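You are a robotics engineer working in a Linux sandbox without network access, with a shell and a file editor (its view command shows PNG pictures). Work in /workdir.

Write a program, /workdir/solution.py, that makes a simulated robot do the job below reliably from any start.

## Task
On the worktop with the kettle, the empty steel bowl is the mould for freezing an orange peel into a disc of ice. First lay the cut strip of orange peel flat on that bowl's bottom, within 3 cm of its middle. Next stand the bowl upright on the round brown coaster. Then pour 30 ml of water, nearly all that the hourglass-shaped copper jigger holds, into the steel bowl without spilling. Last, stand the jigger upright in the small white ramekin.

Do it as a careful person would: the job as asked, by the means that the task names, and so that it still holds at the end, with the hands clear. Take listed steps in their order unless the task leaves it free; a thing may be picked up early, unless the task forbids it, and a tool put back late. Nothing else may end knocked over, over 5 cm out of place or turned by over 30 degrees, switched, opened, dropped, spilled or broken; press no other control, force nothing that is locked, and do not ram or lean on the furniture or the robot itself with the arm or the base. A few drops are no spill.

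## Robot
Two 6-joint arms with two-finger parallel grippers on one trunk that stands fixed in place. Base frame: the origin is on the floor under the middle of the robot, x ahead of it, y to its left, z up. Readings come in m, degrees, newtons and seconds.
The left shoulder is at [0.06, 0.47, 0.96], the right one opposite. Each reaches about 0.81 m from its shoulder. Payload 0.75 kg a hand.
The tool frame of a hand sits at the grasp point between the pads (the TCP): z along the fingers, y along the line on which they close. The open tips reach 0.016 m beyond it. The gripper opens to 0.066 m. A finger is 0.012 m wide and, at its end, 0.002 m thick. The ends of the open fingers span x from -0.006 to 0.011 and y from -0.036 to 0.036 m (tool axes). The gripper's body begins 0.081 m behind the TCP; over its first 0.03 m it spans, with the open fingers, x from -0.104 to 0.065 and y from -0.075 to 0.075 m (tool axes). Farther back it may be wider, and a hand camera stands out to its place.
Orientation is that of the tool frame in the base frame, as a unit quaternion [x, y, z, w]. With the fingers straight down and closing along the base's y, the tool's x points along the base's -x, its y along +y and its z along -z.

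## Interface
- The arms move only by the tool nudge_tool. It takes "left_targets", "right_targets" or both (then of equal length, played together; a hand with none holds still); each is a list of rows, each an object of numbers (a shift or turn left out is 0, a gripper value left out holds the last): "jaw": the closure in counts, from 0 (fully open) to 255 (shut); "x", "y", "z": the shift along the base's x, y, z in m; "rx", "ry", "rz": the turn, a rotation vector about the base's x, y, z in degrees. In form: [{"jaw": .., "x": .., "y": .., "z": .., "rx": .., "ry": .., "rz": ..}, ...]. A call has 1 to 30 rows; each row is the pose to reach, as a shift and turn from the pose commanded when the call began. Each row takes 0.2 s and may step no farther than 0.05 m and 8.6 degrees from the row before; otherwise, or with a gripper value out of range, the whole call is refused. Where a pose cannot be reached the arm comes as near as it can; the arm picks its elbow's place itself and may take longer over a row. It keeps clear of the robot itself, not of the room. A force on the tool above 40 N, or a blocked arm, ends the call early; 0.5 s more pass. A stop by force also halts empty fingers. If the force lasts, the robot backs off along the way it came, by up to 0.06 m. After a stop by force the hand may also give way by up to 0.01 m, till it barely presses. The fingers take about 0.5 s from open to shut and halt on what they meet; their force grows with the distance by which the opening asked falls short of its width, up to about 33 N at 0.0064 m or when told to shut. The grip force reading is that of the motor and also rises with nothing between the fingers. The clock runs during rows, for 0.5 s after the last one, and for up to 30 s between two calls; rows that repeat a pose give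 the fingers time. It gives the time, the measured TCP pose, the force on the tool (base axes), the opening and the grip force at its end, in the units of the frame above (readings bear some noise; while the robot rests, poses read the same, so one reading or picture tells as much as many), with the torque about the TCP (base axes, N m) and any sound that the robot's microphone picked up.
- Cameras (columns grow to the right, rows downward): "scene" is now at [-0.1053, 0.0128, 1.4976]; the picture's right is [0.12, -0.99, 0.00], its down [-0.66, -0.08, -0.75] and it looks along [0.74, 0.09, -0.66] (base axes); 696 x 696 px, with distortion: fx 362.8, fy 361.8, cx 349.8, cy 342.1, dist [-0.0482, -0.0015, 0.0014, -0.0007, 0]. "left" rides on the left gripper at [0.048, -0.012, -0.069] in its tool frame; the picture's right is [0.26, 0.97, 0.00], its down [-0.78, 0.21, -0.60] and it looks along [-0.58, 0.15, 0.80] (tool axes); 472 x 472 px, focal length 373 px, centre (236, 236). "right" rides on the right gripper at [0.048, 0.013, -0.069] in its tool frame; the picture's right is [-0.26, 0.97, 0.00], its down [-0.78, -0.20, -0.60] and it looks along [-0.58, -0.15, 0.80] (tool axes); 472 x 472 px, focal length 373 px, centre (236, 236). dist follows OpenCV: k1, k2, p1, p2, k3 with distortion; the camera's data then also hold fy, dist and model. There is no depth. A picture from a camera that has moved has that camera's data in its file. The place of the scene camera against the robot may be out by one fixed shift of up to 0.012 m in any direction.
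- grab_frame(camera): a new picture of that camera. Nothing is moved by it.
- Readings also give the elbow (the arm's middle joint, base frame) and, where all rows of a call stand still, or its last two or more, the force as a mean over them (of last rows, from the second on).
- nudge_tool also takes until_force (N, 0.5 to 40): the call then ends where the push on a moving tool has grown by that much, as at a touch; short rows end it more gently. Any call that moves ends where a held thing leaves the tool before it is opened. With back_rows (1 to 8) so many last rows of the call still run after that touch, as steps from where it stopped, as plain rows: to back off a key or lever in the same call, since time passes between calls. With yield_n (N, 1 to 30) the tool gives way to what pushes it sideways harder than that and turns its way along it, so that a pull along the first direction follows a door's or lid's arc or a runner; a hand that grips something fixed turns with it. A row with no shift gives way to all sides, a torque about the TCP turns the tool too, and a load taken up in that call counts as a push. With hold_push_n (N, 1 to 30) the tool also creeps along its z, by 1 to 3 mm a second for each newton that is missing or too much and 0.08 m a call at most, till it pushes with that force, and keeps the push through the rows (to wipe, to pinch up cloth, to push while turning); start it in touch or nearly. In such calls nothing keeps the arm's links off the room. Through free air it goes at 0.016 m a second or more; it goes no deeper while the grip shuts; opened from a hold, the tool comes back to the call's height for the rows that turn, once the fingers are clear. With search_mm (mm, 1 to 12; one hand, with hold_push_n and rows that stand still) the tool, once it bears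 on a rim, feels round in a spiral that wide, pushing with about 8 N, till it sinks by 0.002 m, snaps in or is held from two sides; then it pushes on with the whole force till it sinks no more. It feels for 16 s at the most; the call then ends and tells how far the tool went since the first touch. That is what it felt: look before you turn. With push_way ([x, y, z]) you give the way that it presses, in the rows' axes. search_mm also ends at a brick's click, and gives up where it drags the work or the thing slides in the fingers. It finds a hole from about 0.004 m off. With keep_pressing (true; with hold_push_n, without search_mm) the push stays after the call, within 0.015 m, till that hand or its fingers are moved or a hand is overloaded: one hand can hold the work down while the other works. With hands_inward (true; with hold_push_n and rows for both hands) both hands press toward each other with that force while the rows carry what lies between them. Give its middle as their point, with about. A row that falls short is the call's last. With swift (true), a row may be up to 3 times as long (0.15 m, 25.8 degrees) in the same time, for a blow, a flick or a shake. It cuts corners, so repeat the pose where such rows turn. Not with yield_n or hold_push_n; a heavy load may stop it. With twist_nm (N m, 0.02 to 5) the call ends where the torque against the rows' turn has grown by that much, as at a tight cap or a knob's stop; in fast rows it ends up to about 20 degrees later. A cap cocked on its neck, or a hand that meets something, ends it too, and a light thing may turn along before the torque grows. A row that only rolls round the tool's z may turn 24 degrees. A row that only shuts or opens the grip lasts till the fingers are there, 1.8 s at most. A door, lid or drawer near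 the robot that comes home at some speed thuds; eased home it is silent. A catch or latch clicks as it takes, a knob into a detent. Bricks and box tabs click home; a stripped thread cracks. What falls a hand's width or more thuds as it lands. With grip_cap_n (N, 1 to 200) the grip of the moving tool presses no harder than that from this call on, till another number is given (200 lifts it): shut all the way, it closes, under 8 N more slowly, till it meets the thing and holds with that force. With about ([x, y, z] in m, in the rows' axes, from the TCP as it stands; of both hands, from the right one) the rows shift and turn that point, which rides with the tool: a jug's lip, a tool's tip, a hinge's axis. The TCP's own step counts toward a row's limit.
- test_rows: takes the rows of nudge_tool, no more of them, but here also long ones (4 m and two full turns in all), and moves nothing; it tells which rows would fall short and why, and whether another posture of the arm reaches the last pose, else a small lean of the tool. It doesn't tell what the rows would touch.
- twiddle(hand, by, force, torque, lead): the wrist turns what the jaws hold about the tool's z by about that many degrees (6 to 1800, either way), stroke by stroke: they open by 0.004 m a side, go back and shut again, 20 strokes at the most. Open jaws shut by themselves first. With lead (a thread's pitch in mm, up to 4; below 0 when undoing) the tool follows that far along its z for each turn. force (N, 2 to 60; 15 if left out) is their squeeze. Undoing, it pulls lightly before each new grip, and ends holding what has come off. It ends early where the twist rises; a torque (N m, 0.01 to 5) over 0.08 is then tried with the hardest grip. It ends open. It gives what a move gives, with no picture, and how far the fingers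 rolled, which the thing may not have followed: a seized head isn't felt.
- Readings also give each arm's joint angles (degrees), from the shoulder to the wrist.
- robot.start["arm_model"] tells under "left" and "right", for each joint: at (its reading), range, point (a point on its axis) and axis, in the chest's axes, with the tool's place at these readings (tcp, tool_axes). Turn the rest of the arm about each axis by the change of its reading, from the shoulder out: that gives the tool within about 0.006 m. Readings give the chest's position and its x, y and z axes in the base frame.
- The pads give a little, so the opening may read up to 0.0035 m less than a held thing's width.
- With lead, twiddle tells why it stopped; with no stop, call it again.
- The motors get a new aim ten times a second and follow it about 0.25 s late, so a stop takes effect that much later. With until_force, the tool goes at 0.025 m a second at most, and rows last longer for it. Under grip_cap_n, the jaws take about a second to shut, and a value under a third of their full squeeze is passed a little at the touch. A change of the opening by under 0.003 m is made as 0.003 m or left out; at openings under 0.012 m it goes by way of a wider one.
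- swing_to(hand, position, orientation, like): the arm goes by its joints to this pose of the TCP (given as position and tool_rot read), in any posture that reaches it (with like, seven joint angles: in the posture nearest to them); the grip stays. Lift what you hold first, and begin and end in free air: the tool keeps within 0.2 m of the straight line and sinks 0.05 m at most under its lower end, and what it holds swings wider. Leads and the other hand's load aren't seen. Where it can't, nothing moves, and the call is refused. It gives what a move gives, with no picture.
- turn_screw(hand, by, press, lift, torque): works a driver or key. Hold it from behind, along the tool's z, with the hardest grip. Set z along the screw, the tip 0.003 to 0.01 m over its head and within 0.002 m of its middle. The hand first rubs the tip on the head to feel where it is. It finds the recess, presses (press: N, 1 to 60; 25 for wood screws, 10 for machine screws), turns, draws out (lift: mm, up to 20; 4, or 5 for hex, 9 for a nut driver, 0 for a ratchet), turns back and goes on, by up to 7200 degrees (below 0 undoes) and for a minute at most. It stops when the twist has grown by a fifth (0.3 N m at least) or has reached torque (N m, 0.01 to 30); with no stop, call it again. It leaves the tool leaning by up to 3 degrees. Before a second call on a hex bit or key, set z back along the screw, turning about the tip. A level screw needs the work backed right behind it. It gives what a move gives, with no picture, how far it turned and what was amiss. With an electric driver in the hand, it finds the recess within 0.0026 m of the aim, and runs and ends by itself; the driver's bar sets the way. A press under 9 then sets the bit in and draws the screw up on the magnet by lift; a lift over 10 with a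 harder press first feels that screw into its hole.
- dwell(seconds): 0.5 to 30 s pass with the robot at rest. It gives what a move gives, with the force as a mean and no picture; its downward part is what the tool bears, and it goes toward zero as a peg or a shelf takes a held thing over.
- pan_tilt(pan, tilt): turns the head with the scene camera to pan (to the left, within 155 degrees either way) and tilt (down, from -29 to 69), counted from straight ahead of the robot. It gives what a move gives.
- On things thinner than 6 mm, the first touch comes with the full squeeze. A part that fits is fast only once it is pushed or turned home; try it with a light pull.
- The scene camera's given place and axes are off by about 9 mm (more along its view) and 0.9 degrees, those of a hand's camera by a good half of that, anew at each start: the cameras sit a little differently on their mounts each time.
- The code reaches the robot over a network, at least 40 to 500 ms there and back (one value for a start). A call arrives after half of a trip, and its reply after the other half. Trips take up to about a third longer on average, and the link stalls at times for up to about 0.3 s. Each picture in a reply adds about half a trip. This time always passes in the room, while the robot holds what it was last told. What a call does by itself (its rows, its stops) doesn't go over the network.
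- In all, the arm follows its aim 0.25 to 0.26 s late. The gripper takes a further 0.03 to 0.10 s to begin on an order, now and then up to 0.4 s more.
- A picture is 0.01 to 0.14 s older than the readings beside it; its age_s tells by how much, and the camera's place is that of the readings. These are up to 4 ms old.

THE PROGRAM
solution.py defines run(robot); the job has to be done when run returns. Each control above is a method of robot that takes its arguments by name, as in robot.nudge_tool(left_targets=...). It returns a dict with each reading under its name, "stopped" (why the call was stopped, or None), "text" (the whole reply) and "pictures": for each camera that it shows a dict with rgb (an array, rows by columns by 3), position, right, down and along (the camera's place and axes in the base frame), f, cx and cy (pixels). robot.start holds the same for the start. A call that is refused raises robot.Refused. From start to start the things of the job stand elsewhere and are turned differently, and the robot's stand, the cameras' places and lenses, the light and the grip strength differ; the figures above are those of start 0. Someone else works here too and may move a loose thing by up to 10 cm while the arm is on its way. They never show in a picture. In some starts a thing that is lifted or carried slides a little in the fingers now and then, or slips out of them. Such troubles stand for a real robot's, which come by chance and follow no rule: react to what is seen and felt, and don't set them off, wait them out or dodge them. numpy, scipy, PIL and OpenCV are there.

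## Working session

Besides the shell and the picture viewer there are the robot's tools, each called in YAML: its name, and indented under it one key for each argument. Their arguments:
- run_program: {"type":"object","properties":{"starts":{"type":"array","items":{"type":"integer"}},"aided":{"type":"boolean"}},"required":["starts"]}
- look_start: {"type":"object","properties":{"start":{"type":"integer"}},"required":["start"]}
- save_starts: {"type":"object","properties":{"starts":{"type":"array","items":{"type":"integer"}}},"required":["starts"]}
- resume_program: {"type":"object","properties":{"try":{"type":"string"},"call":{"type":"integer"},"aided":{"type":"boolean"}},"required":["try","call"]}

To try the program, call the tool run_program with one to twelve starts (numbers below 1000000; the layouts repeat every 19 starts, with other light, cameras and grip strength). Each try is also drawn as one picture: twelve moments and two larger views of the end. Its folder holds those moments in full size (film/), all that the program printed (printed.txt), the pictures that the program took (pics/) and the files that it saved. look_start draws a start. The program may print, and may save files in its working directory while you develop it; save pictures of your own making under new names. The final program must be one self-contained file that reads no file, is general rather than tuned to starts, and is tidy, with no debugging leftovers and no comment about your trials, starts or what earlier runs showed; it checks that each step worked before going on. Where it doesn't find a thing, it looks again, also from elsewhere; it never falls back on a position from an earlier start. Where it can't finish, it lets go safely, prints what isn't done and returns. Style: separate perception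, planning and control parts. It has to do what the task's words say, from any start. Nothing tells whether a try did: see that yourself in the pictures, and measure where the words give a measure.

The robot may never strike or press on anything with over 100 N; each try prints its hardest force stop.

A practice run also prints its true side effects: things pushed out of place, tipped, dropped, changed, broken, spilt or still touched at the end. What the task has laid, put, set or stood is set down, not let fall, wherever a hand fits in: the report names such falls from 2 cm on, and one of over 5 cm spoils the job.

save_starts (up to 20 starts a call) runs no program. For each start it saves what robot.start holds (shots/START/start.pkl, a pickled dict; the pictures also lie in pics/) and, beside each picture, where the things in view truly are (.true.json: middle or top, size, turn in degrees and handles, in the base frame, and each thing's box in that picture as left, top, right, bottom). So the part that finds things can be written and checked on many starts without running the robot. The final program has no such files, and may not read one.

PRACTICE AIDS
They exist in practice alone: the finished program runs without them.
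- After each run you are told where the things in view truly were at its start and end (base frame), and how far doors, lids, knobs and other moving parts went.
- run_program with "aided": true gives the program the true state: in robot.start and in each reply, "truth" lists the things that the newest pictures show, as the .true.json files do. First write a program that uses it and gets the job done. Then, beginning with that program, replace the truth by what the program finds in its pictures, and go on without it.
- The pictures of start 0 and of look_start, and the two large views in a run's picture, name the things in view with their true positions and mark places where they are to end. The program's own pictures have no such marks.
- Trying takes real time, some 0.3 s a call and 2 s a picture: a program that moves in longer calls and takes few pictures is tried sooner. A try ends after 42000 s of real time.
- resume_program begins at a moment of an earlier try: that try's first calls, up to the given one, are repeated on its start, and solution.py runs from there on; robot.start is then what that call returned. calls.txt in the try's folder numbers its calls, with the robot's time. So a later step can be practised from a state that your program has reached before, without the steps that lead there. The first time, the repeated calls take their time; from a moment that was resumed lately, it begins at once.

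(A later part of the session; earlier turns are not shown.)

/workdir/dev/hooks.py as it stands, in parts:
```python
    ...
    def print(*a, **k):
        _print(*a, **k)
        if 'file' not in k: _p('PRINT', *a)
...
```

```bash
cd /workdir && cat src/c_world.py; ls runs/029_start200 runs/029_start200/film; ls dev
```

```text
# ======================================================================================================
# Perception: what is known of the things, the cameras and the joints
# ======================================================================================================

THINGS = ("peel", "bowl", "coaster", "jigger", "ramekin")
JOINT_SLOP = np.array([0.12, 0.2, 0.2, 0.5, 0.5, 0.6])      # share of a joint's error that varies with posture
Load = namedtuple("Load", "name pose")                      # a held thing and its pose in the tool frame


class World:
    """A Kalman filter over the errors of cameras and joints and the places of the things."""

    def __init__(self):
        spreads = {"room": [1.0], "scene camera": [0.012] * 3 + [1.0] * 3}
        for side in SHOULDERS:
            spreads[side + " camera"] = [0.007] * 3 + [0.55] * 3
            spreads[side + " joints"] = [0.7, 0.8, 0.8, 2, 2, 3]
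            spreads[side + " slop"] = list(JOINT_SLOP)
        spreads.update({name: [1.0, 1.0] for name in THINGS})
        ends = np.cumsum([len(spread) for spread in spreads.values()])
        self.slots = {key: np.arange(end - len(spreads[key]), end) for key, end in zip(spreads, ends)}
        self.state = np.zeros(ends[-1])
        self.covariance = np.diag(np.concatenate(list(spreads.values())) ** 2)
        self.known = set()          # things whose place on the worktop is known
        self.fixtures = {}          # other obstacles, as (foot, radius, height)
        self.loads = {side: None for side in SHOULDERS}
        self.peel_axis, self.peel_width = 0.0, 0.0

    def foot(self, name, state=None):
        return at_height((self.state if state is None else state)[self.slots[name]], self.floor_under(name))

    def floor_under(self, name):
        bearers = {"peel": ("bowl", "coaster"), "bowl": ("coaster",), "jigger": ("ramekin", "coaster")}
        for bearer in bearers.get(name, ()):
            apart = gap(self.state[self.slots[name]], self.state[self.slots[bearer]])
            if bearer in self.known and apart < SHAPES[bearer].radius:
                return self.floor_under(bearer) + FLOORS[bearer]
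        return TOP

    def put(self, name, place, spread):
        self._blur(name, 0, spread)
        self.state[self.slots[name]] = place[:2]
        self.known.add(name)

    def joint_errors(self, side, state=None):
        state = self.state if state is None else state
        return state[self.slots[side + " joints"]] + state[self.slots[side + " slop"]]

    def arm_moved(self, side, degrees):
        keep = np.exp(-degrees / 40)
        self._blur(side + " slop", keep, JOINT_SLOP * np.sqrt(1 - keep ** 2))

    def head_moved(self):
        self._blur("scene camera", 1, [0.005] * 3 + [0.5] * 3)

    def _blur(self, key, keep, spread):
        slot = self.slots[key]
        self.state[slot] *= keep
        self.covariance[slot] *= keep
        self.covariance[:, slot] *= keep
        self.covariance[slot, slot] += np.square(spread)

    def _slopes(self, keys, function, state):
        value = function(state)
        slopes = np.zeros((len(value), len(state)))
        for index in np.concatenate([self.slots[key] for key in keys]):
            nudged = state.copy()
            nudged[index] += 1e-4
            slopes[:, index] = (function(nudged) - value) / 1e-4
        return value, slopes

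    def foresee(self, keys, function):
        """Value and covariance of a function of the state that depends on these slots."""
        value, slopes = self._slopes(keys, function, self.state)
        return value, slopes @ self.covariance @ slopes.T

    def surprise(self, keys, misses):
        value, spread = self.foresee(keys, misses)
        return float(np.sqrt(value @ np.linalg.solve(spread + np.eye(len(value)), value)))

    def correct(self, keys, misses, softness=(None, None)):
        """Takes in a measurement; misses(state) is counted in its standard deviations.

        There is one pass for each softness: the size from which on a miss counts as an outlier.
        """
        state = self.state
        for soft in softness:
            value, slopes = self._slopes(keys, misses, state)
            noise = np.ones(len(value)) if soft is None else 1 + (value / soft) ** 2
            spread = slopes @ self.covariance @ slopes.T + np.diag(noise)
            gain = np.linalg.solve(spread, slopes @ self.covariance).T
            state = self.state + gain @ (slopes @ (state - self.state) - value)
        covariance = self.covariance - gain @ slopes @ self.covariance
        self.state, self.covariance = state, (covariance + covariance.T) / 2


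class View:
    """A picture that is tied to the World: it is posed by the World's state and corrects it."""

    WORKTOP = [(x, y) for x in (0.33, 0.53, 0.73) for y in (-0.4, -0.2, 0.0, 0.2, 0.4)]

    def __init__(self, picture, world, camera, mount):
        self.picture, self.world, self.camera, self.mount = picture, world, camera, mount
        self.carrier = picture.camera @ mount.inverse()
        self.keys = [camera + " camera"]
        if camera in SHOULDERS:
            self.keys += [camera + " joints", camera + " slop"]
            self.joints = joints_for(camera, self.carrier)
        self.sightings = {}
        self.repose()

    def mount_at(self, state):
        error = state[self.world.slots[self.camera + " camera"]]
        return Pose(error[:3], turn(error[3:])) @ self.mount

    def camera_at(self, state):
        if self.camera not in SHOULDERS:
            return self.carrier @ self.mount_at(state)
        return tool_pose(self.camera, self.joints + self.world.joint_errors(self.camera, state)) @ self.mount_at(state)

    def repose(self):
        self.picture.camera = self.camera_at(self.world.state)

    def hide(self, points, margin):
        if self.picture.camera.to_inner(points)[:, 2].min() > 0.005:
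            self.picture.hide(self.picture.project(points), margin)

    def use_fingers(self, width):
        """Corrects the hand camera's mount by where the fingers show; tells whether they were found."""
        mount = self.picture.camera = self.mount_at(self.world.state)
        shift = locate_fingers(self.picture, width)
        if shift is not None:
            seen = mount.to_inner(shift)

            def misses(state):
                return (self.mount_at(state).to_inner(np.zeros(3)) - seen) / 0.001

            if self.world.surprise(self.keys[:1], misses) < 5:
                self.world.correct(self.keys[:1], misses)
        self.repose()
        return shift is not None

    def use_straight_edges(self):
        """Corrects the camera's turn by the edges that run along the room's axes."""
        normals, mids, lengths = straight_edges(self.picture)
        keys = self.keys + ["room"]

        def slants(state):
            axes = about_z(state[self.world.slots["room"][0]]) @ self.camera_at(state).R
            return normals @ axes.T / np.sqrt(1.05 - (mids @ axes.T) ** 2)

        if len(lengths) < 2:
            return
        slant, spread = self.world.foresee(keys, lambda state: slants(state).ravel())
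        noise = 0.004 + 0.35 / lengths
        doubt = np.sqrt(np.diag(spread)).reshape(-1, 3)
        off = np.abs(slant).reshape(-1, 3) / np.hypot(doubt, noise[:, None])
        rows = np.flatnonzero((off.min(1) < 3) & (np.sort(off, axis=1)[:, 1] > 3))
        axes = off.argmin(1)[rows]
        if len(rows) >= 2 and (len(rows) >= 6 or doubt[rows, axes].max() < 0.025):
            noise = noise[rows] * np.sqrt(np.maximum(1, np.bincount(axes)[axes] / 10))
            self.world.correct(keys, lambda state: slants(state)[rows, axes] / noise, (4, 2, 1, 1))
            self.repose()

    def _points(self, name):
        foot = self.world.foot(name)
        return foot + (Shape.circle(0.005, 0.03, 8) if name == "peel" else SHAPES[name].surface())

    def _share_shown(self, name):
        points = self._points(name)
        return (self.picture.shows(self.picture.project(points))
                & (self.picture.camera.to_inner(points)[:, 2] > 0.02)).mean()

    def _measure(self, name, feet, reach, lifts, least):
        """A point of the thing as (its place, its height over the foot, its covariance), or None."""
        if name == "peel":
            patch = find_peel(self.picture, feet[0] + UP * 0.005, reach if len(feet) == 1 else 0.6)
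            if not (patch and patch.whole):
                return None
            way = patch.middle - self.picture.camera.p
            if self.camera in SHOULDERS or name not in self.world.known:
                self.world.peel_axis, self.world.peel_width = long_axis(patch.outline)
            return patch.middle, 0.005, np.outer(way, way) * 0.2 ** 2 + np.eye(3) * 0.0015 ** 2
        found = find_shape(self.picture, SHAPES[name], feet, reach, lifts)
        if not found or found[1] < least or found[0].quality < 0.3:
            return None
        if found[0].share < (0.12 if reach < 0.06 and found[0].quality > 0.85 else 0.2):
            return None
        seen = self.sightings[name] = found[0]
        if any(gap(seen.pose.p, foot) < radius for foot, radius, _ in self.world.fixtures.values()):
            return None
        return seen.pose.to_outer(UP * seen.middle), seen.middle, seen.covariance

    def _take_in(self, name, point, height, covariance):
        """Corrects the World by a measured point; only a clear sighting may tell it that a thing has moved."""
        camera, keys = self.picture.camera, self.keys + [name]
        seen = camera.to_inner(point)
        covariance = (camera.R.T @ covariance @ camera.R + np.outer(seen, seen) * 0.012 ** 2
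                      + np.eye(3) * (0.0007 + 0.002 * seen[2]) ** 2)
        whiten = np.linalg.inv(np.linalg.cholesky(covariance))

        def misses(state):
            return whiten @ (self.camera_at(state).to_inner(self.world.foot(name, state) + UP * height) - seen)

        if name not in self.world.known or self.world.surprise(keys, misses) > 4:
            sighting = self.sightings.get(name)
            if sighting and name in self.world.known and sighting.quality * min(sighting.share, 0.5) < 0.25:
                return False
            self.world.put(name, point, 0.1)
            if self.world.surprise(keys, misses) > 3:
                whiten = whiten / self.world.surprise(keys, misses)
        self.world.correct(keys, misses)
        self.repose()
        return True

    def _spot(self, name, wanted):
        """Looks for one thing: at its place, then round about, and on the whole worktop if it is lost."""
        found = None
        if name in self.world.known:
            foot, shown = self.world.foot(name), self._share_shown(name)
            _, spread = self.world.foresee(self.keys + [name],
                                           lambda state: self.camera_at(state).to_inner(self.world.foot(name, state)))
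            reach = np.clip(2.5 * np.sqrt(np.trace(spread)), 0.012, 0.05)
            lifts = np.arange(-1, 1.1, 0.5) * reach / 2 if reach > 0.02 else (0.0,)
            if shown > 0.15:
                found = self._measure(name, [foot], reach + 0.01 * (name == "peel"), lifts, 0.1)
            if not found and (wanted or shown > 0.7):
                found = self._measure(name, [foot], 0.125, (0.0,), 0.2)
        elif wanted:
            feet = sorted((at_height(spot, TOP) for spot in self.WORKTOP), key=lambda foot: gap(foot, (0.5, 0)))
            found = self._measure(name, feet, 0.1, (-0.01, 0.01), 0.17)
        return bool(found) and self._take_in(name, *found)

    def spot_things(self, wanted):
        """Takes in all things that show, the nearest first, and returns their names."""
        def distance(name):
            if name not in self.world.known:
                return 0 if name == "peel" else 10
            top = self._points(name)[:, 2].max()
            nested = 0.06 * (name in ("peel", "jigger"))
            return np.linalg.norm(at_height(self.world.foot(name), top) - self.picture.camera.p) - nested

        seen = set()
        for name in sorted(THINGS, key=distance):
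            if self._spot(name, name in wanted):
                seen.add(name)
                if name != "peel":
                    self.hide(self._points(name), 1)
        return seen

    def spot_fixtures(self):
        feet = [at_height(spot, TOP) for spot in self.WORKTOP + [(0.53, -0.6), (0.73, -0.6)]]
        kettle = find_shape(self.picture, SHAPES["kettle"], feet, 0.1)
        if kettle and kettle[1] > 0.08:
            self.world.fixtures["kettle"] = (kettle[0].pose.p, 0.11, 0.25)
        fruit = [patch.middle for area, patch in find_patches(self.picture, "fruit", TOP + 0.06)
                 if area > 0.004 and np.linalg.norm(patch.middle[:2]) < 1.1]
        if fruit:
            self.world.fixtures["fruit"] = (at_height(fruit[0], TOP), 0.115, 0.09)


class Eyes:
    """Takes pictures and brings the World up to date with them."""

    def __init__(self, link, world):
        self.link, self.world = link, world
        self.mounts = {}
        self.finger_checks = {side: 0 for side in SHOULDERS}

    def view(self, camera):
        """A new View in which the robot and what it holds are marked as hidden."""
        picture = Picture(self.link.picture(camera))
        if camera not in SHOULDERS:
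            view = View(picture, self.world, camera, Pose(np.zeros(3), picture.camera.R))
            for side in SHOULDERS:
                elbow, wrist, tool = arm_chain(side, self.true_joints(side))
                for part in [link_points(SHOULDERS[side], elbow), link_points(elbow, wrist)]:
                    view.hide(part, 2)
                for part in GRIPPER_PARTS:
                    view.hide(tool.to_outer(part), 2)
        else:
            if camera not in self.mounts:
                self.mounts[camera] = self.link.pose(camera).inverse() @ picture.camera
            view = View(picture, self.world, camera, self.mounts[camera])
            if self.finger_checks[camera] < 3 and self.link.width(camera) > 0.045 and not self.world.loads[camera]:
                self.finger_checks[camera] += view.use_fingers(self.link.width(camera))
        for side in [camera] if camera in SHOULDERS else SHOULDERS:
            tool = tool_pose(side, self.true_joints(side))
            for finger in (-1, 1):
                view.hide(tool.to_outer(finger_corners(self.link.width(side), finger)), 6 if side == camera else 2)
        return view

    def true_joints(self, side):
        return joints_for(side, self.link.pose(side)) + self.world.joint_errors(side)

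    def look(self, camera, *wanted):
        """Looks at all things, and harder for the wanted ones; returns the View and the names of those seen."""
        view = self.view(camera)
        for side, load in self.world.loads.items():
            if load and camera in (side, "scene"):
                self._check_load(view, side, load)
        if camera not in SHOULDERS:
            view.use_straight_edges()
        seen = view.spot_things(wanted)
        if camera in SHOULDERS:
            view.use_straight_edges()
        return view, seen

    def peel_between_fingers(self, side):
        picture = self.view(side).picture
        spots = box_points((0.008, 0.034), (-0.015, 0.015), (TIP - 0.006, TIP + 0.006))
        pixels = picture.project(tool_pose(side, self.true_joints(side)).to_outer(spots))
        return picture.look_up(np.maximum(picture.materials["peel"], picture.materials["fruit"]), pixels).mean() > 0.15

    def _check_load(self, view, side, load):
        """Follows a held thing that has slid in the fingers, and marks it as hidden."""
        tool = tool_pose(side, self.true_joints(side))
        if load.name == "peel":
            view.hide((tool @ load.pose).to_outer(box_points((-0.035, 0.035), (-0.025, 0.025), (0, 0.01))), 3)
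            return
        shape, pose = SHAPES[load.name], tool @ load.pose
        seen = None
        if load.name == "jigger" and view.camera == side:
            seen = fit_shape(view.picture, shape, pose, [0.003] * 3 + [3, 5], 0.004)
        elif load.name == "bowl" and view.camera == "scene":
            seen = fit_shape(view.picture, shape, pose, [0.01, 0.01, 0.002, 3, 3], 0.015)
        if seen and seen.quality > (0.2 if load.name == "jigger" else 0.6):
            pose = seen.pose
            self.world.loads[side] = Load(load.name, tool.inverse() @ pose)
        view.hide(pose.to_outer(shape.surface()), 3)


runs/029_start200:
calls.txt
dev.txt
film
film.png
looks.pkl
pics
printed.txt
solution.py

runs/029_start200/film:
00_0s.png
01_21s.png
02_38s.png
03_64s.png
04_90s.png
05_116s.png
06_135s.png
07_170s.png
08_205s.png
09_256s.png
10_271s.png
11_291s.png
D.pkl
base.py
col.py
crop.py
e1.py
e2.py
e3.py
e4.py
e5.py
fing.py
fit0.py
g1.py
g2.py
g3.py
hooks.py
lib.py
m1.py
m2.py
mkseed.py
mont.py
p1.py
par.py
px.sh
r1.py
rl.py
s1.py
s143.py
s155.py
s57.py
seed.py
sub.py
t1.py
t2.py
t3.py
w1.py
wet.py
x1.py
x2.py
x3.py
x4.py
x5.py
```

```bash
cd /workdir && cat dev/mont.py dev/crop.py; cat runs/029_start204/printed.txt; ls runs/029_start204/pics | tail -12; python3 -c "
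from PIL import Image
print(Image.open('runs/029_start204/film.png').size, Image.open('runs/029_start204/film/11_'+__import__('os').listdir('runs/029_start204/film')[0][3:] if 0 else 'runs/029_start204/film.png').size)"; ls runs/029_start204/film; tail -25 runs/029_start204/calls.txt | cut -c1-200
```

```text
import sys,glob
from PIL import Image, ImageDraw
def mont(files,out,cols=5,sz=300,crop=None):
    rows=(len(files)+cols-1)//cols
    im=Image.new('RGB',(cols*sz,rows*sz))
    for i,f in enumerate(files):
        a=Image.open(f).convert('RGB') if isinstance(f,str) else Image.fromarray(f)
        if crop: a=a.crop(crop)
        a=a.resize((sz,sz),Image.LANCZOS)
        if isinstance(f,str): ImageDraw.Draw(a).text((3,3),f.split('/')[-1][:-4],fill=(0,255,0))
        im.paste(a,((i%cols)*sz,(i//cols)*sz))
    im.save(out)
if __name__=='__main__':
    mont(sys.argv[3:],'/workdir/pics/v.png',int(sys.argv[1]),int(sys.argv[2]))
import sys, cv2, numpy as np
x0, y0, x1, y1, z = map(int, sys.argv[1:6])
ims = [cv2.resize(cv2.imread(f)[y0:y1, x0:x1], None, fx=z, fy=z, interpolation=cv2.INTER_CUBIC) for f in sys.argv[6:]]
cv2.imwrite('/workdir/pics/v.png', np.hstack(ims))
Trouble: the left arm was stopped: stopped in row 8 (left hand): the held thing left the tool; the commanded pose is now the measured one
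water 37.67583383920082
Done.
calls 200 time 272.1 water 37.67583383920082
195_right.json
195_right.png
196_scene.json
196_scene.png
205_scene.json
205_scene.png
206_right.json
206_right.png
223_right.json
223_right.png
225_scene.json
225_scene.png
(1280, 1000) (1280, 1000)
00_0s.png
01_10s.png
02_38s.png
03_56s.png
04_80s.png
05_97s.png
06_123s.png
07_149s.png
08_176s.png
09_204s.png
10_248s.png
11_273s.png
176 242.1 s nudge_tool
177 244.1 s nudge_tool
178 245.9 s nudge_tool
179 247.9 s nudge_tool
180 249.9 s nudge_tool
181 250.2 s grab_frame
182 250.8 s grab_frame
183 252.7 s nudge_tool
184 253.8 s nudge_tool
185 254.7 s nudge_tool
186 255.8 s nudge_tool
187 256.8 s nudge_tool
188 257.8 s nudge_tool
189 258.8 s nudge_tool
190 259.8 s nudge_tool
191 260.8 s nudge_tool
192 261.8 s nudge_tool
193 264.4 s nudge_tool
194 265.6 s nudge_tool
195 266.8 s nudge_tool
196 268.4 s nudge_tool
197 269.8 s nudge_tool
198 270.0 s grab_frame
199 272.1 s nudge_tool
200 272.3 s grab_frame
```

View /workdir/runs/029_start204/film.png

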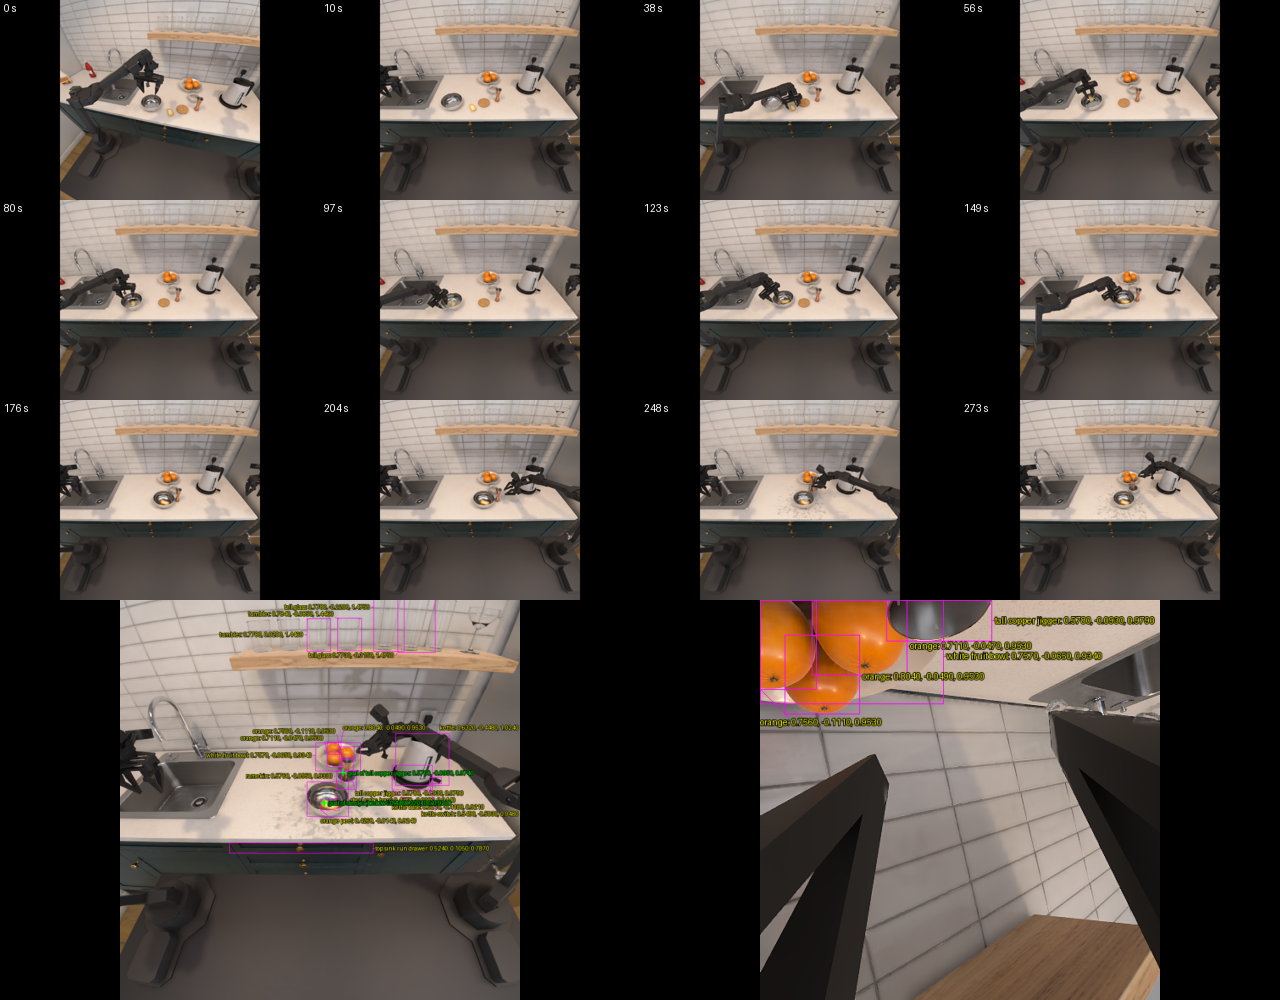

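```bash
cd /workdir && ls runs/025_start12/pics | grep png | tr '\n' ' '; echo; ls runs/025_start12; cat runs/025_start12/printed.txt | tail -30; cat dev/x5.py
```

```text
172_right.png 186_left.png 188_left.png 189_left.png 191_left.png 192_left.png 194_left.png 195_left.png 197_left.png 198_left.png 200_left.png 201_left.png 204_left.png 205_left.png 207_left.png 208_left.png 210_left.png 211_left.png 213_left.png 214_left.png 216_left.png 217_left.png 219_left.png 220_left.png 222_left.png 223_left.png 226_left.png 227_left.png 229_left.png 230_left.png 232_left.png 233_left.png 235_scene.png 
calls.txt
dev.txt
film
film.png
pics
printed.txt
solution.py
def run(robot):
    global LIP_RADIUS
    job = _S['job'] = seeded(robot); arm, left = job.arms['right'], job.arms['left']
    b = job.world.foot('bowl'); hold = facing(arm.load.pose)
    LIP_RADIUS = 0.0466
    course, fall = pouring_course(hold, 75, -60, -15)
    poses = [Pose(b, about_z(43)) @ t for t in course]
    mount = job.eyes.mounts['left']; R = pointing(-72, 80)
    left.travel(Pose(b + [0.0, 0, 0.02] - R @ mount.to_outer(unit([0, -0.25, 1]) * 0.3), R))
    arm.travel(poses[0])
    def go(ps, pace, stride=24): arm.follow(np.array([arm.joints] + [joints_for('right', p) for p in ps]), pace, stride)
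    go(poses[:6], CALM, 5); arm.settle(poses[5], 0.003); job.link.picture('left')
    go(poses[6:], 0.04); t0 = job.link.readings['time']
    for k in range(30):
        r = job.link.call('grab_frame', camera='left'); T = {t['name']: t for t in r.get('truth', [])}
        p, bw = T.get('orange peel', {}), T.get('steel cube bowl', {})
        _p(k, '%.1f' % (job.link.readings['time'] - t0), p.get('centre'), p.get('top_z'), p.get('corners'), p.get('tilt'), '|', bw.get('centre'), bw.get('yaw'), bw.get('tilt'))
        if k % 2: job.link.call('dwell', seconds=0.5)
    job.link.picture('scene')
```

```bash
cd /workdir && python3 dev/mont.py 5 380 $(ls runs/025_start12/pics/*_left.png | sed -n '2p;3p;4p;5p;6p;7p;8p;10p;12p;16p;20p;24p;26p;28p;30p'); cat runs/025_start12/dev.txt | cut -c1-220 | tail -32
```

```text
[3 182s]    travel left [0.397 0.165 1.13 ] err (2 -0 -2) q [-40.  17.  55.  -6. 101.  31.]
[8 191s]    travel right [0.378 0.086 1.039] err (-1 0 1) q [ 66.  28.  69. -31.  37.  40.]
[14 199s] 0 0.0 [0.438, 0.087, 0.924] 0.929 [[0.468, 0.084, 0.924], [0.466, 0.105, 0.927], [0.407, 0.096, 0.926], [0.421, 0.065, 0.927]] None | [0.441, 0.081, 0.944] 96.0 0
[15 199s] 1 0.0 [0.438, 0.087, 0.924] 0.929 [[0.468, 0.084, 0.924], [0.466, 0.105, 0.927], [0.407, 0.096, 0.926], [0.421, 0.065, 0.927]] None | [0.441, 0.081, 0.944] 96.0 0
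[17 201s] 2 1.7 [0.438, 0.087, 0.924] 0.929 [[0.468, 0.083, 0.924], [0.466, 0.104, 0.927], [0.407, 0.096, 0.926], [0.421, 0.066, 0.927]] None | [0.441, 0.081, 0.944] 96.0 0
[18 201s] 3 1.7 [0.438, 0.087, 0.924] 0.929 [[0.468, 0.083, 0.924], [0.466, 0.104, 0.927], [0.407, 0.096, 0.926], [0.421, 0.065, 0.927]] None | [0.441, 0.081, 0.944] 96.0 0
[20 203s] 4 3.4 [0.438, 0.087, 0.924] 0.929 [[0.468, 0.083, 0.924], [0.466, 0.104, 0.927], [0.407, 0.096, 0.926], [0.421, 0.066, 0.927]] None | [0.441, 0.081, 0.944] 96.0 0
[21 203s] 5 3.4 [0.438, 0.087, 0.924] 0.929 [[0.468, 0.083, 0.924], [0.466, 0.104, 0.927], [0.407, 0.096, 0.926], [0.421, 0.066, 0.927]] None | [0.441, 0.081, 0.944] 96.0 0
[23 205s] 6 5.2 [0.438, 0.086, 0.924] 0.929 [[0.468, 0.083, 0.924], [0.466, 0.104, 0.927], [0.407, 0.096, 0.926], [0.421, 0.065, 0.927]] None | [0.44, 0.081, 0.944] 96.0 0
[24 205s] 7 5.2 [0.438, 0.086, 0.924] 0.929 [[0.468, 0.082, 0.924], [0.466, 0.104, 0.927], [0.407, 0.096, 0.926], [0.421, 0.065, 0.927]] None | [0.44, 0.081, 0.944] 96.0 0
[26 206s] 8 6.9 [0.438, 0.086, 0.924] 0.929 [[0.468, 0.083, 0.924], [0.466, 0.104, 0.927], [0.407, 0.096, 0.926], [0.421, 0.065, 0.927]] None | [0.44, 0.081, 0.944] 96.0 0
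[27 206s] 9 6.9 [0.438, 0.086, 0.924] 0.929 [[0.468, 0.082, 0.924], [0.466, 0.103, 0.927], [0.407, 0.096, 0.926], [0.421, 0.065, 0.927]] None | [0.44, 0.081, 0.944] 96.0 0
[29 208s] 10 8.5 [0.438, 0.086, 0.924] 0.929 [[0.468, 0.083, 0.924], [0.466, 0.104, 0.927], [0.407, 0.096, 0.926], [0.421, 0.065, 0.927]] None | [0.44, 0.081, 0.944] 96.0 0
[30 208s] 11 8.5 [0.438, 0.086, 0.924] 0.929 [[0.468, 0.083, 0.924], [0.466, 0.104, 0.927], [0.407, 0.096, 0.926], [0.421, 0.065, 0.927]] None | [0.44, 0.081, 0.944] 96.0 0
[32 210s] 12 10.3 [0.438, 0.086, 0.924] 0.929 [[0.468, 0.083, 0.924], [0.466, 0.104, 0.927], [0.407, 0.096, 0.926], [0.421, 0.065, 0.927]] None | [0.44, 0.081, 0.944] 96.0 0
[33 210s] 13 10.3 [0.438, 0.086, 0.924] 0.929 [[0.468, 0.082, 0.924], [0.466, 0.104, 0.927], [0.407, 0.096, 0.926], [0.421, 0.065, 0.927]] None | [0.44, 0.081, 0.944] 96.0 0
[35 211s] 14 12.0 [0.438, 0.086, 0.924] 0.929 [[0.468, 0.083, 0.924], [0.466, 0.104, 0.927], [0.407, 0.096, 0.926], [0.421, 0.065, 0.927]] None | [0.44, 0.081, 0.944] 96.0 0
[36 211s] 15 12.0 [0.438, 0.086, 0.924] 0.929 [[0.468, 0.083, 0.924], [0.465, 0.104, 0.927], [0.407, 0.095, 0.926], [0.421, 0.065, 0.927]] None | [0.44, 0.081, 0.944] 96.0 0
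[38 213s] 16 13.7 [0.438, 0.086, 0.924] 0.929 [[0.468, 0.083, 0.924], [0.466, 0.104, 0.927], [0.407, 0.096, 0.926], [0.421, 0.065, 0.927]] None | [0.44, 0.081, 0.944] 96.0 0
[39 213s] 17 13.7 [0.438, 0.086, 0.924] 0.929 [[0.468, 0.082, 0.924], [0.466, 0.103, 0.927], [0.407, 0.096, 0.926], [0.421, 0.065, 0.927]] None | [0.44, 0.081, 0.944] 96.0 0
[41 215s] 18 15.4 [0.438, 0.086, 0.924] 0.929 [[0.468, 0.083, 0.924], [0.466, 0.104, 0.927], [0.407, 0.096, 0.926], [0.421, 0.065, 0.927]] None | [0.44, 0.081, 0.944] 96.0 0
[42 215s] 19 15.4 [0.438, 0.086, 0.924] 0.929 [[0.468, 0.083, 0.924], [0.466, 0.104, 0.927], [0.407, 0.096, 0.926], [0.421, 0.065, 0.927]] None | [0.44, 0.081, 0.944] 96.0 0
[44 217s] 20 17.2 [0.438, 0.086, 0.924] 0.929 [[0.468, 0.083, 0.924], [0.466, 0.104, 0.927], [0.407, 0.096, 0.926], [0.421, 0.065, 0.927]] None | [0.44, 0.081, 0.944] 96.0 0
[45 217s] 21 17.2 [0.438, 0.086, 0.924] 0.929 [[0.468, 0.083, 0.924], [0.465, 0.104, 0.927], [0.407, 0.095, 0.926], [0.413, 0.07, 0.928]] None | [0.44, 0.081, 0.944] 96.0 0
[47 218s] 22 18.9 [0.438, 0.086, 0.924] 0.929 [[0.468, 0.082, 0.924], [0.466, 0.103, 0.927], [0.407, 0.096, 0.926], [0.421, 0.065, 0.927]] None | [0.44, 0.081, 0.944] 96.0 0
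[48 218s] 23 18.9 [0.438, 0.086, 0.924] 0.929 [[0.468, 0.083, 0.924], [0.465, 0.104, 0.927], [0.407, 0.095, 0.926], [0.421, 0.065, 0.927]] None | [0.44, 0.081, 0.944] 96.0 0
[50 220s] 24 20.6 [0.438, 0.086, 0.924] 0.929 [[0.468, 0.083, 0.924], [0.466, 0.104, 0.927], [0.407, 0.096, 0.926], [0.421, 0.065, 0.927]] None | [0.44, 0.081, 0.944] 96.0 0
[51 220s] 25 20.6 [0.438, 0.086, 0.924] 0.929 [[0.468, 0.082, 0.924], [0.466, 0.103, 0.927], [0.407, 0.096, 0.926], [0.42, 0.065, 0.927]] None | [0.44, 0.081, 0.944] 96.0 0
[53 222s] 26 22.2 [0.438, 0.086, 0.924] 0.928 [[0.468, 0.083, 0.924], [0.465, 0.104, 0.927], [0.407, 0.095, 0.926], [0.421, 0.065, 0.927]] None | [0.44, 0.081, 0.944] 96.0 0
[54 222s] 27 22.2 [0.438, 0.086, 0.924] 0.929 [[0.468, 0.083, 0.924], [0.465, 0.104, 0.927], [0.407, 0.095, 0.926], [0.421, 0.065, 0.927]] None | [0.44, 0.081, 0.944] 96.0 0
[56 223s] 28 23.9 [0.438, 0.086, 0.924] 0.929 [[0.468, 0.083, 0.924], [0.465, 0.104, 0.927], [0.407, 0.095, 0.926], [0.421, 0.065, 0.927]] None | [0.44, 0.081, 0.944] 96.0 0
[57 223s] 29 23.9 [0.438, 0.086, 0.924] 0.929 [[0.468, 0.084, 0.924], [0.465, 0.105, 0.927], [0.407, 0.095, 0.926], [0.421, 0.065, 0.927]] None | [0.44, 0.081, 0.944] 96.0 0
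```

View /workdir/pics/v.png

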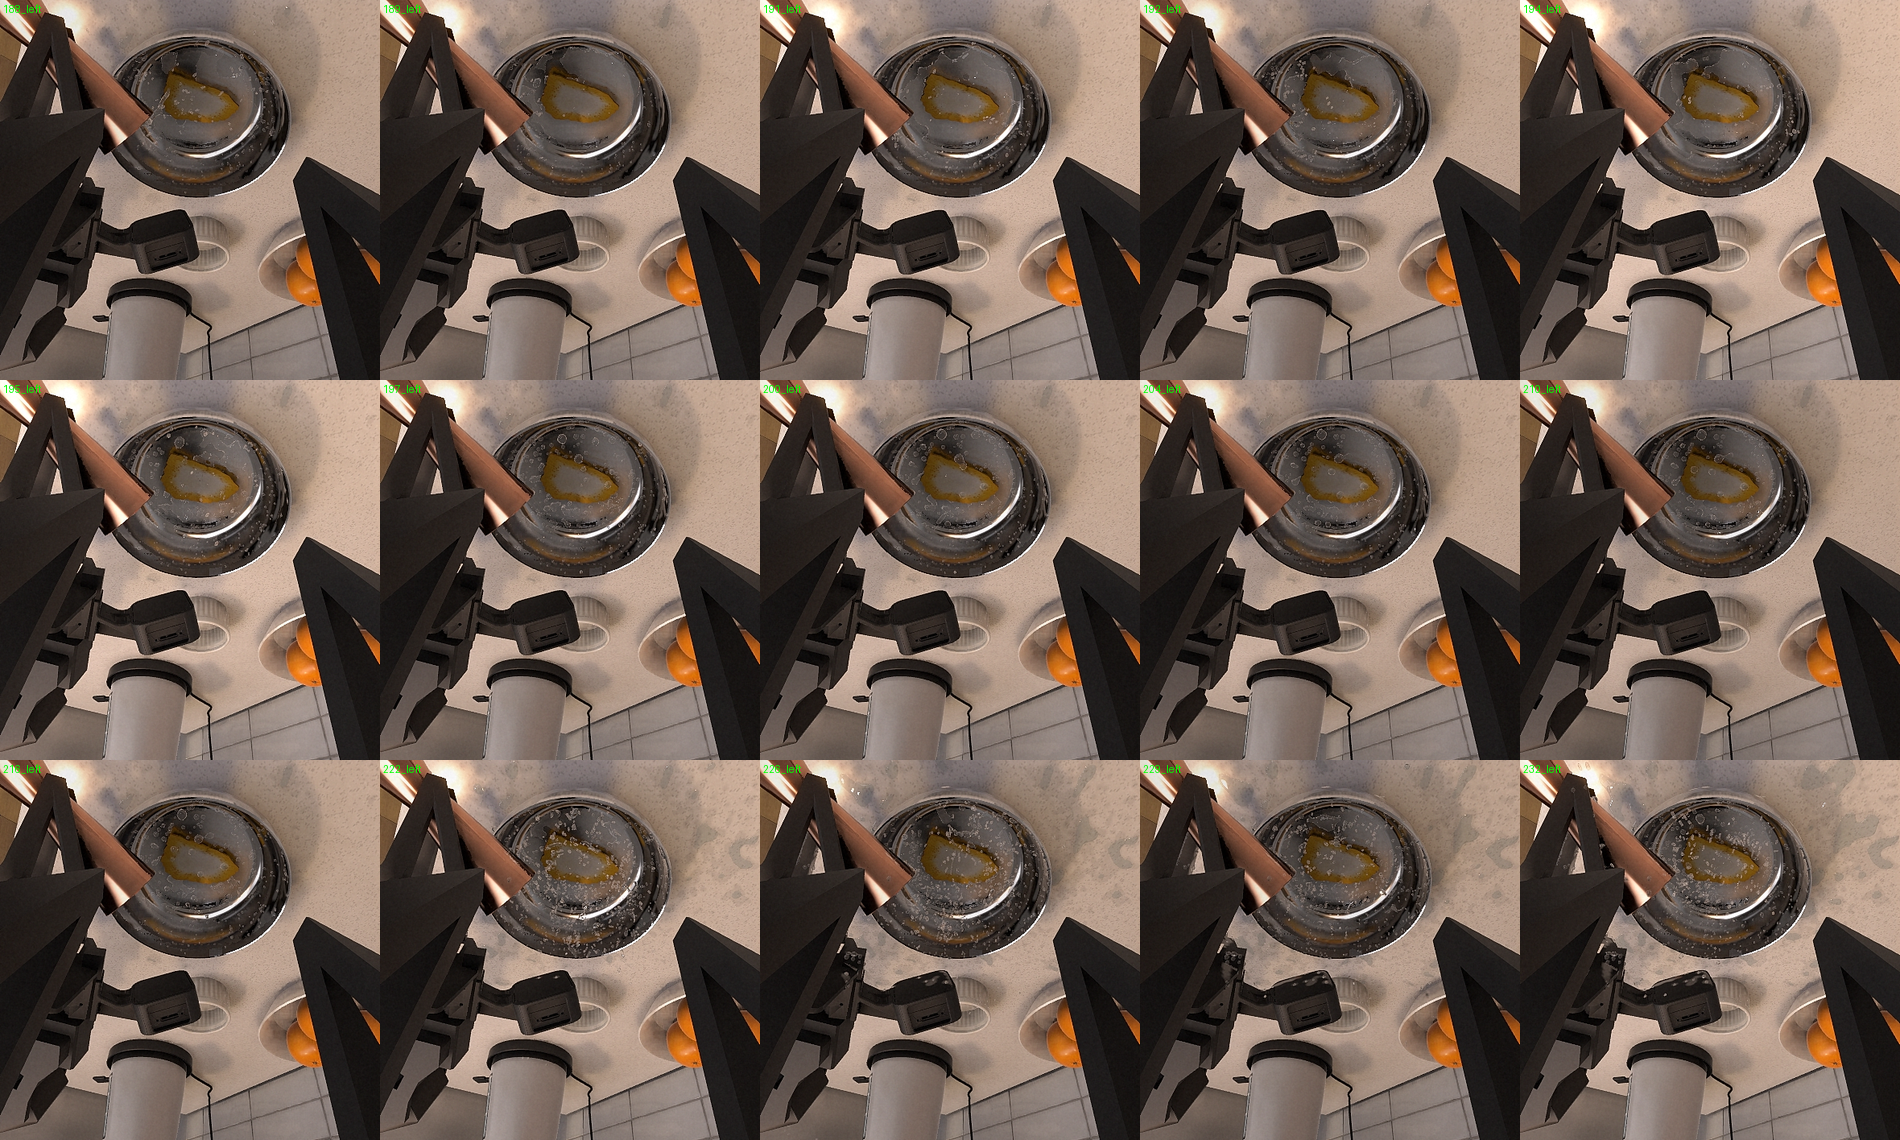

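```bash
cd /workdir && P=runs/025_start12/pics; python3 - <<'E'
import cv2, numpy as np
P='/workdir/runs/025_start12/pics/'
fs=['186','188','191','194','200','220']
ims=[cv2.resize(cv2.imread(P+f+'_left.png')[35:255,130:370],None,fx=2.7,fy=2.7,interpolation=cv2.INTER_CUBIC) for f in fs]
ims=[np.clip(i.astype(float)*1.5,0,255).astype(np.uint8) for i in ims]
cv2.imwrite('/workdir/pics/v.png',np.vstack([np.hstack(ims[:3]),np.hstack(ims[3:])]))
E
```

```text
(no output)
```

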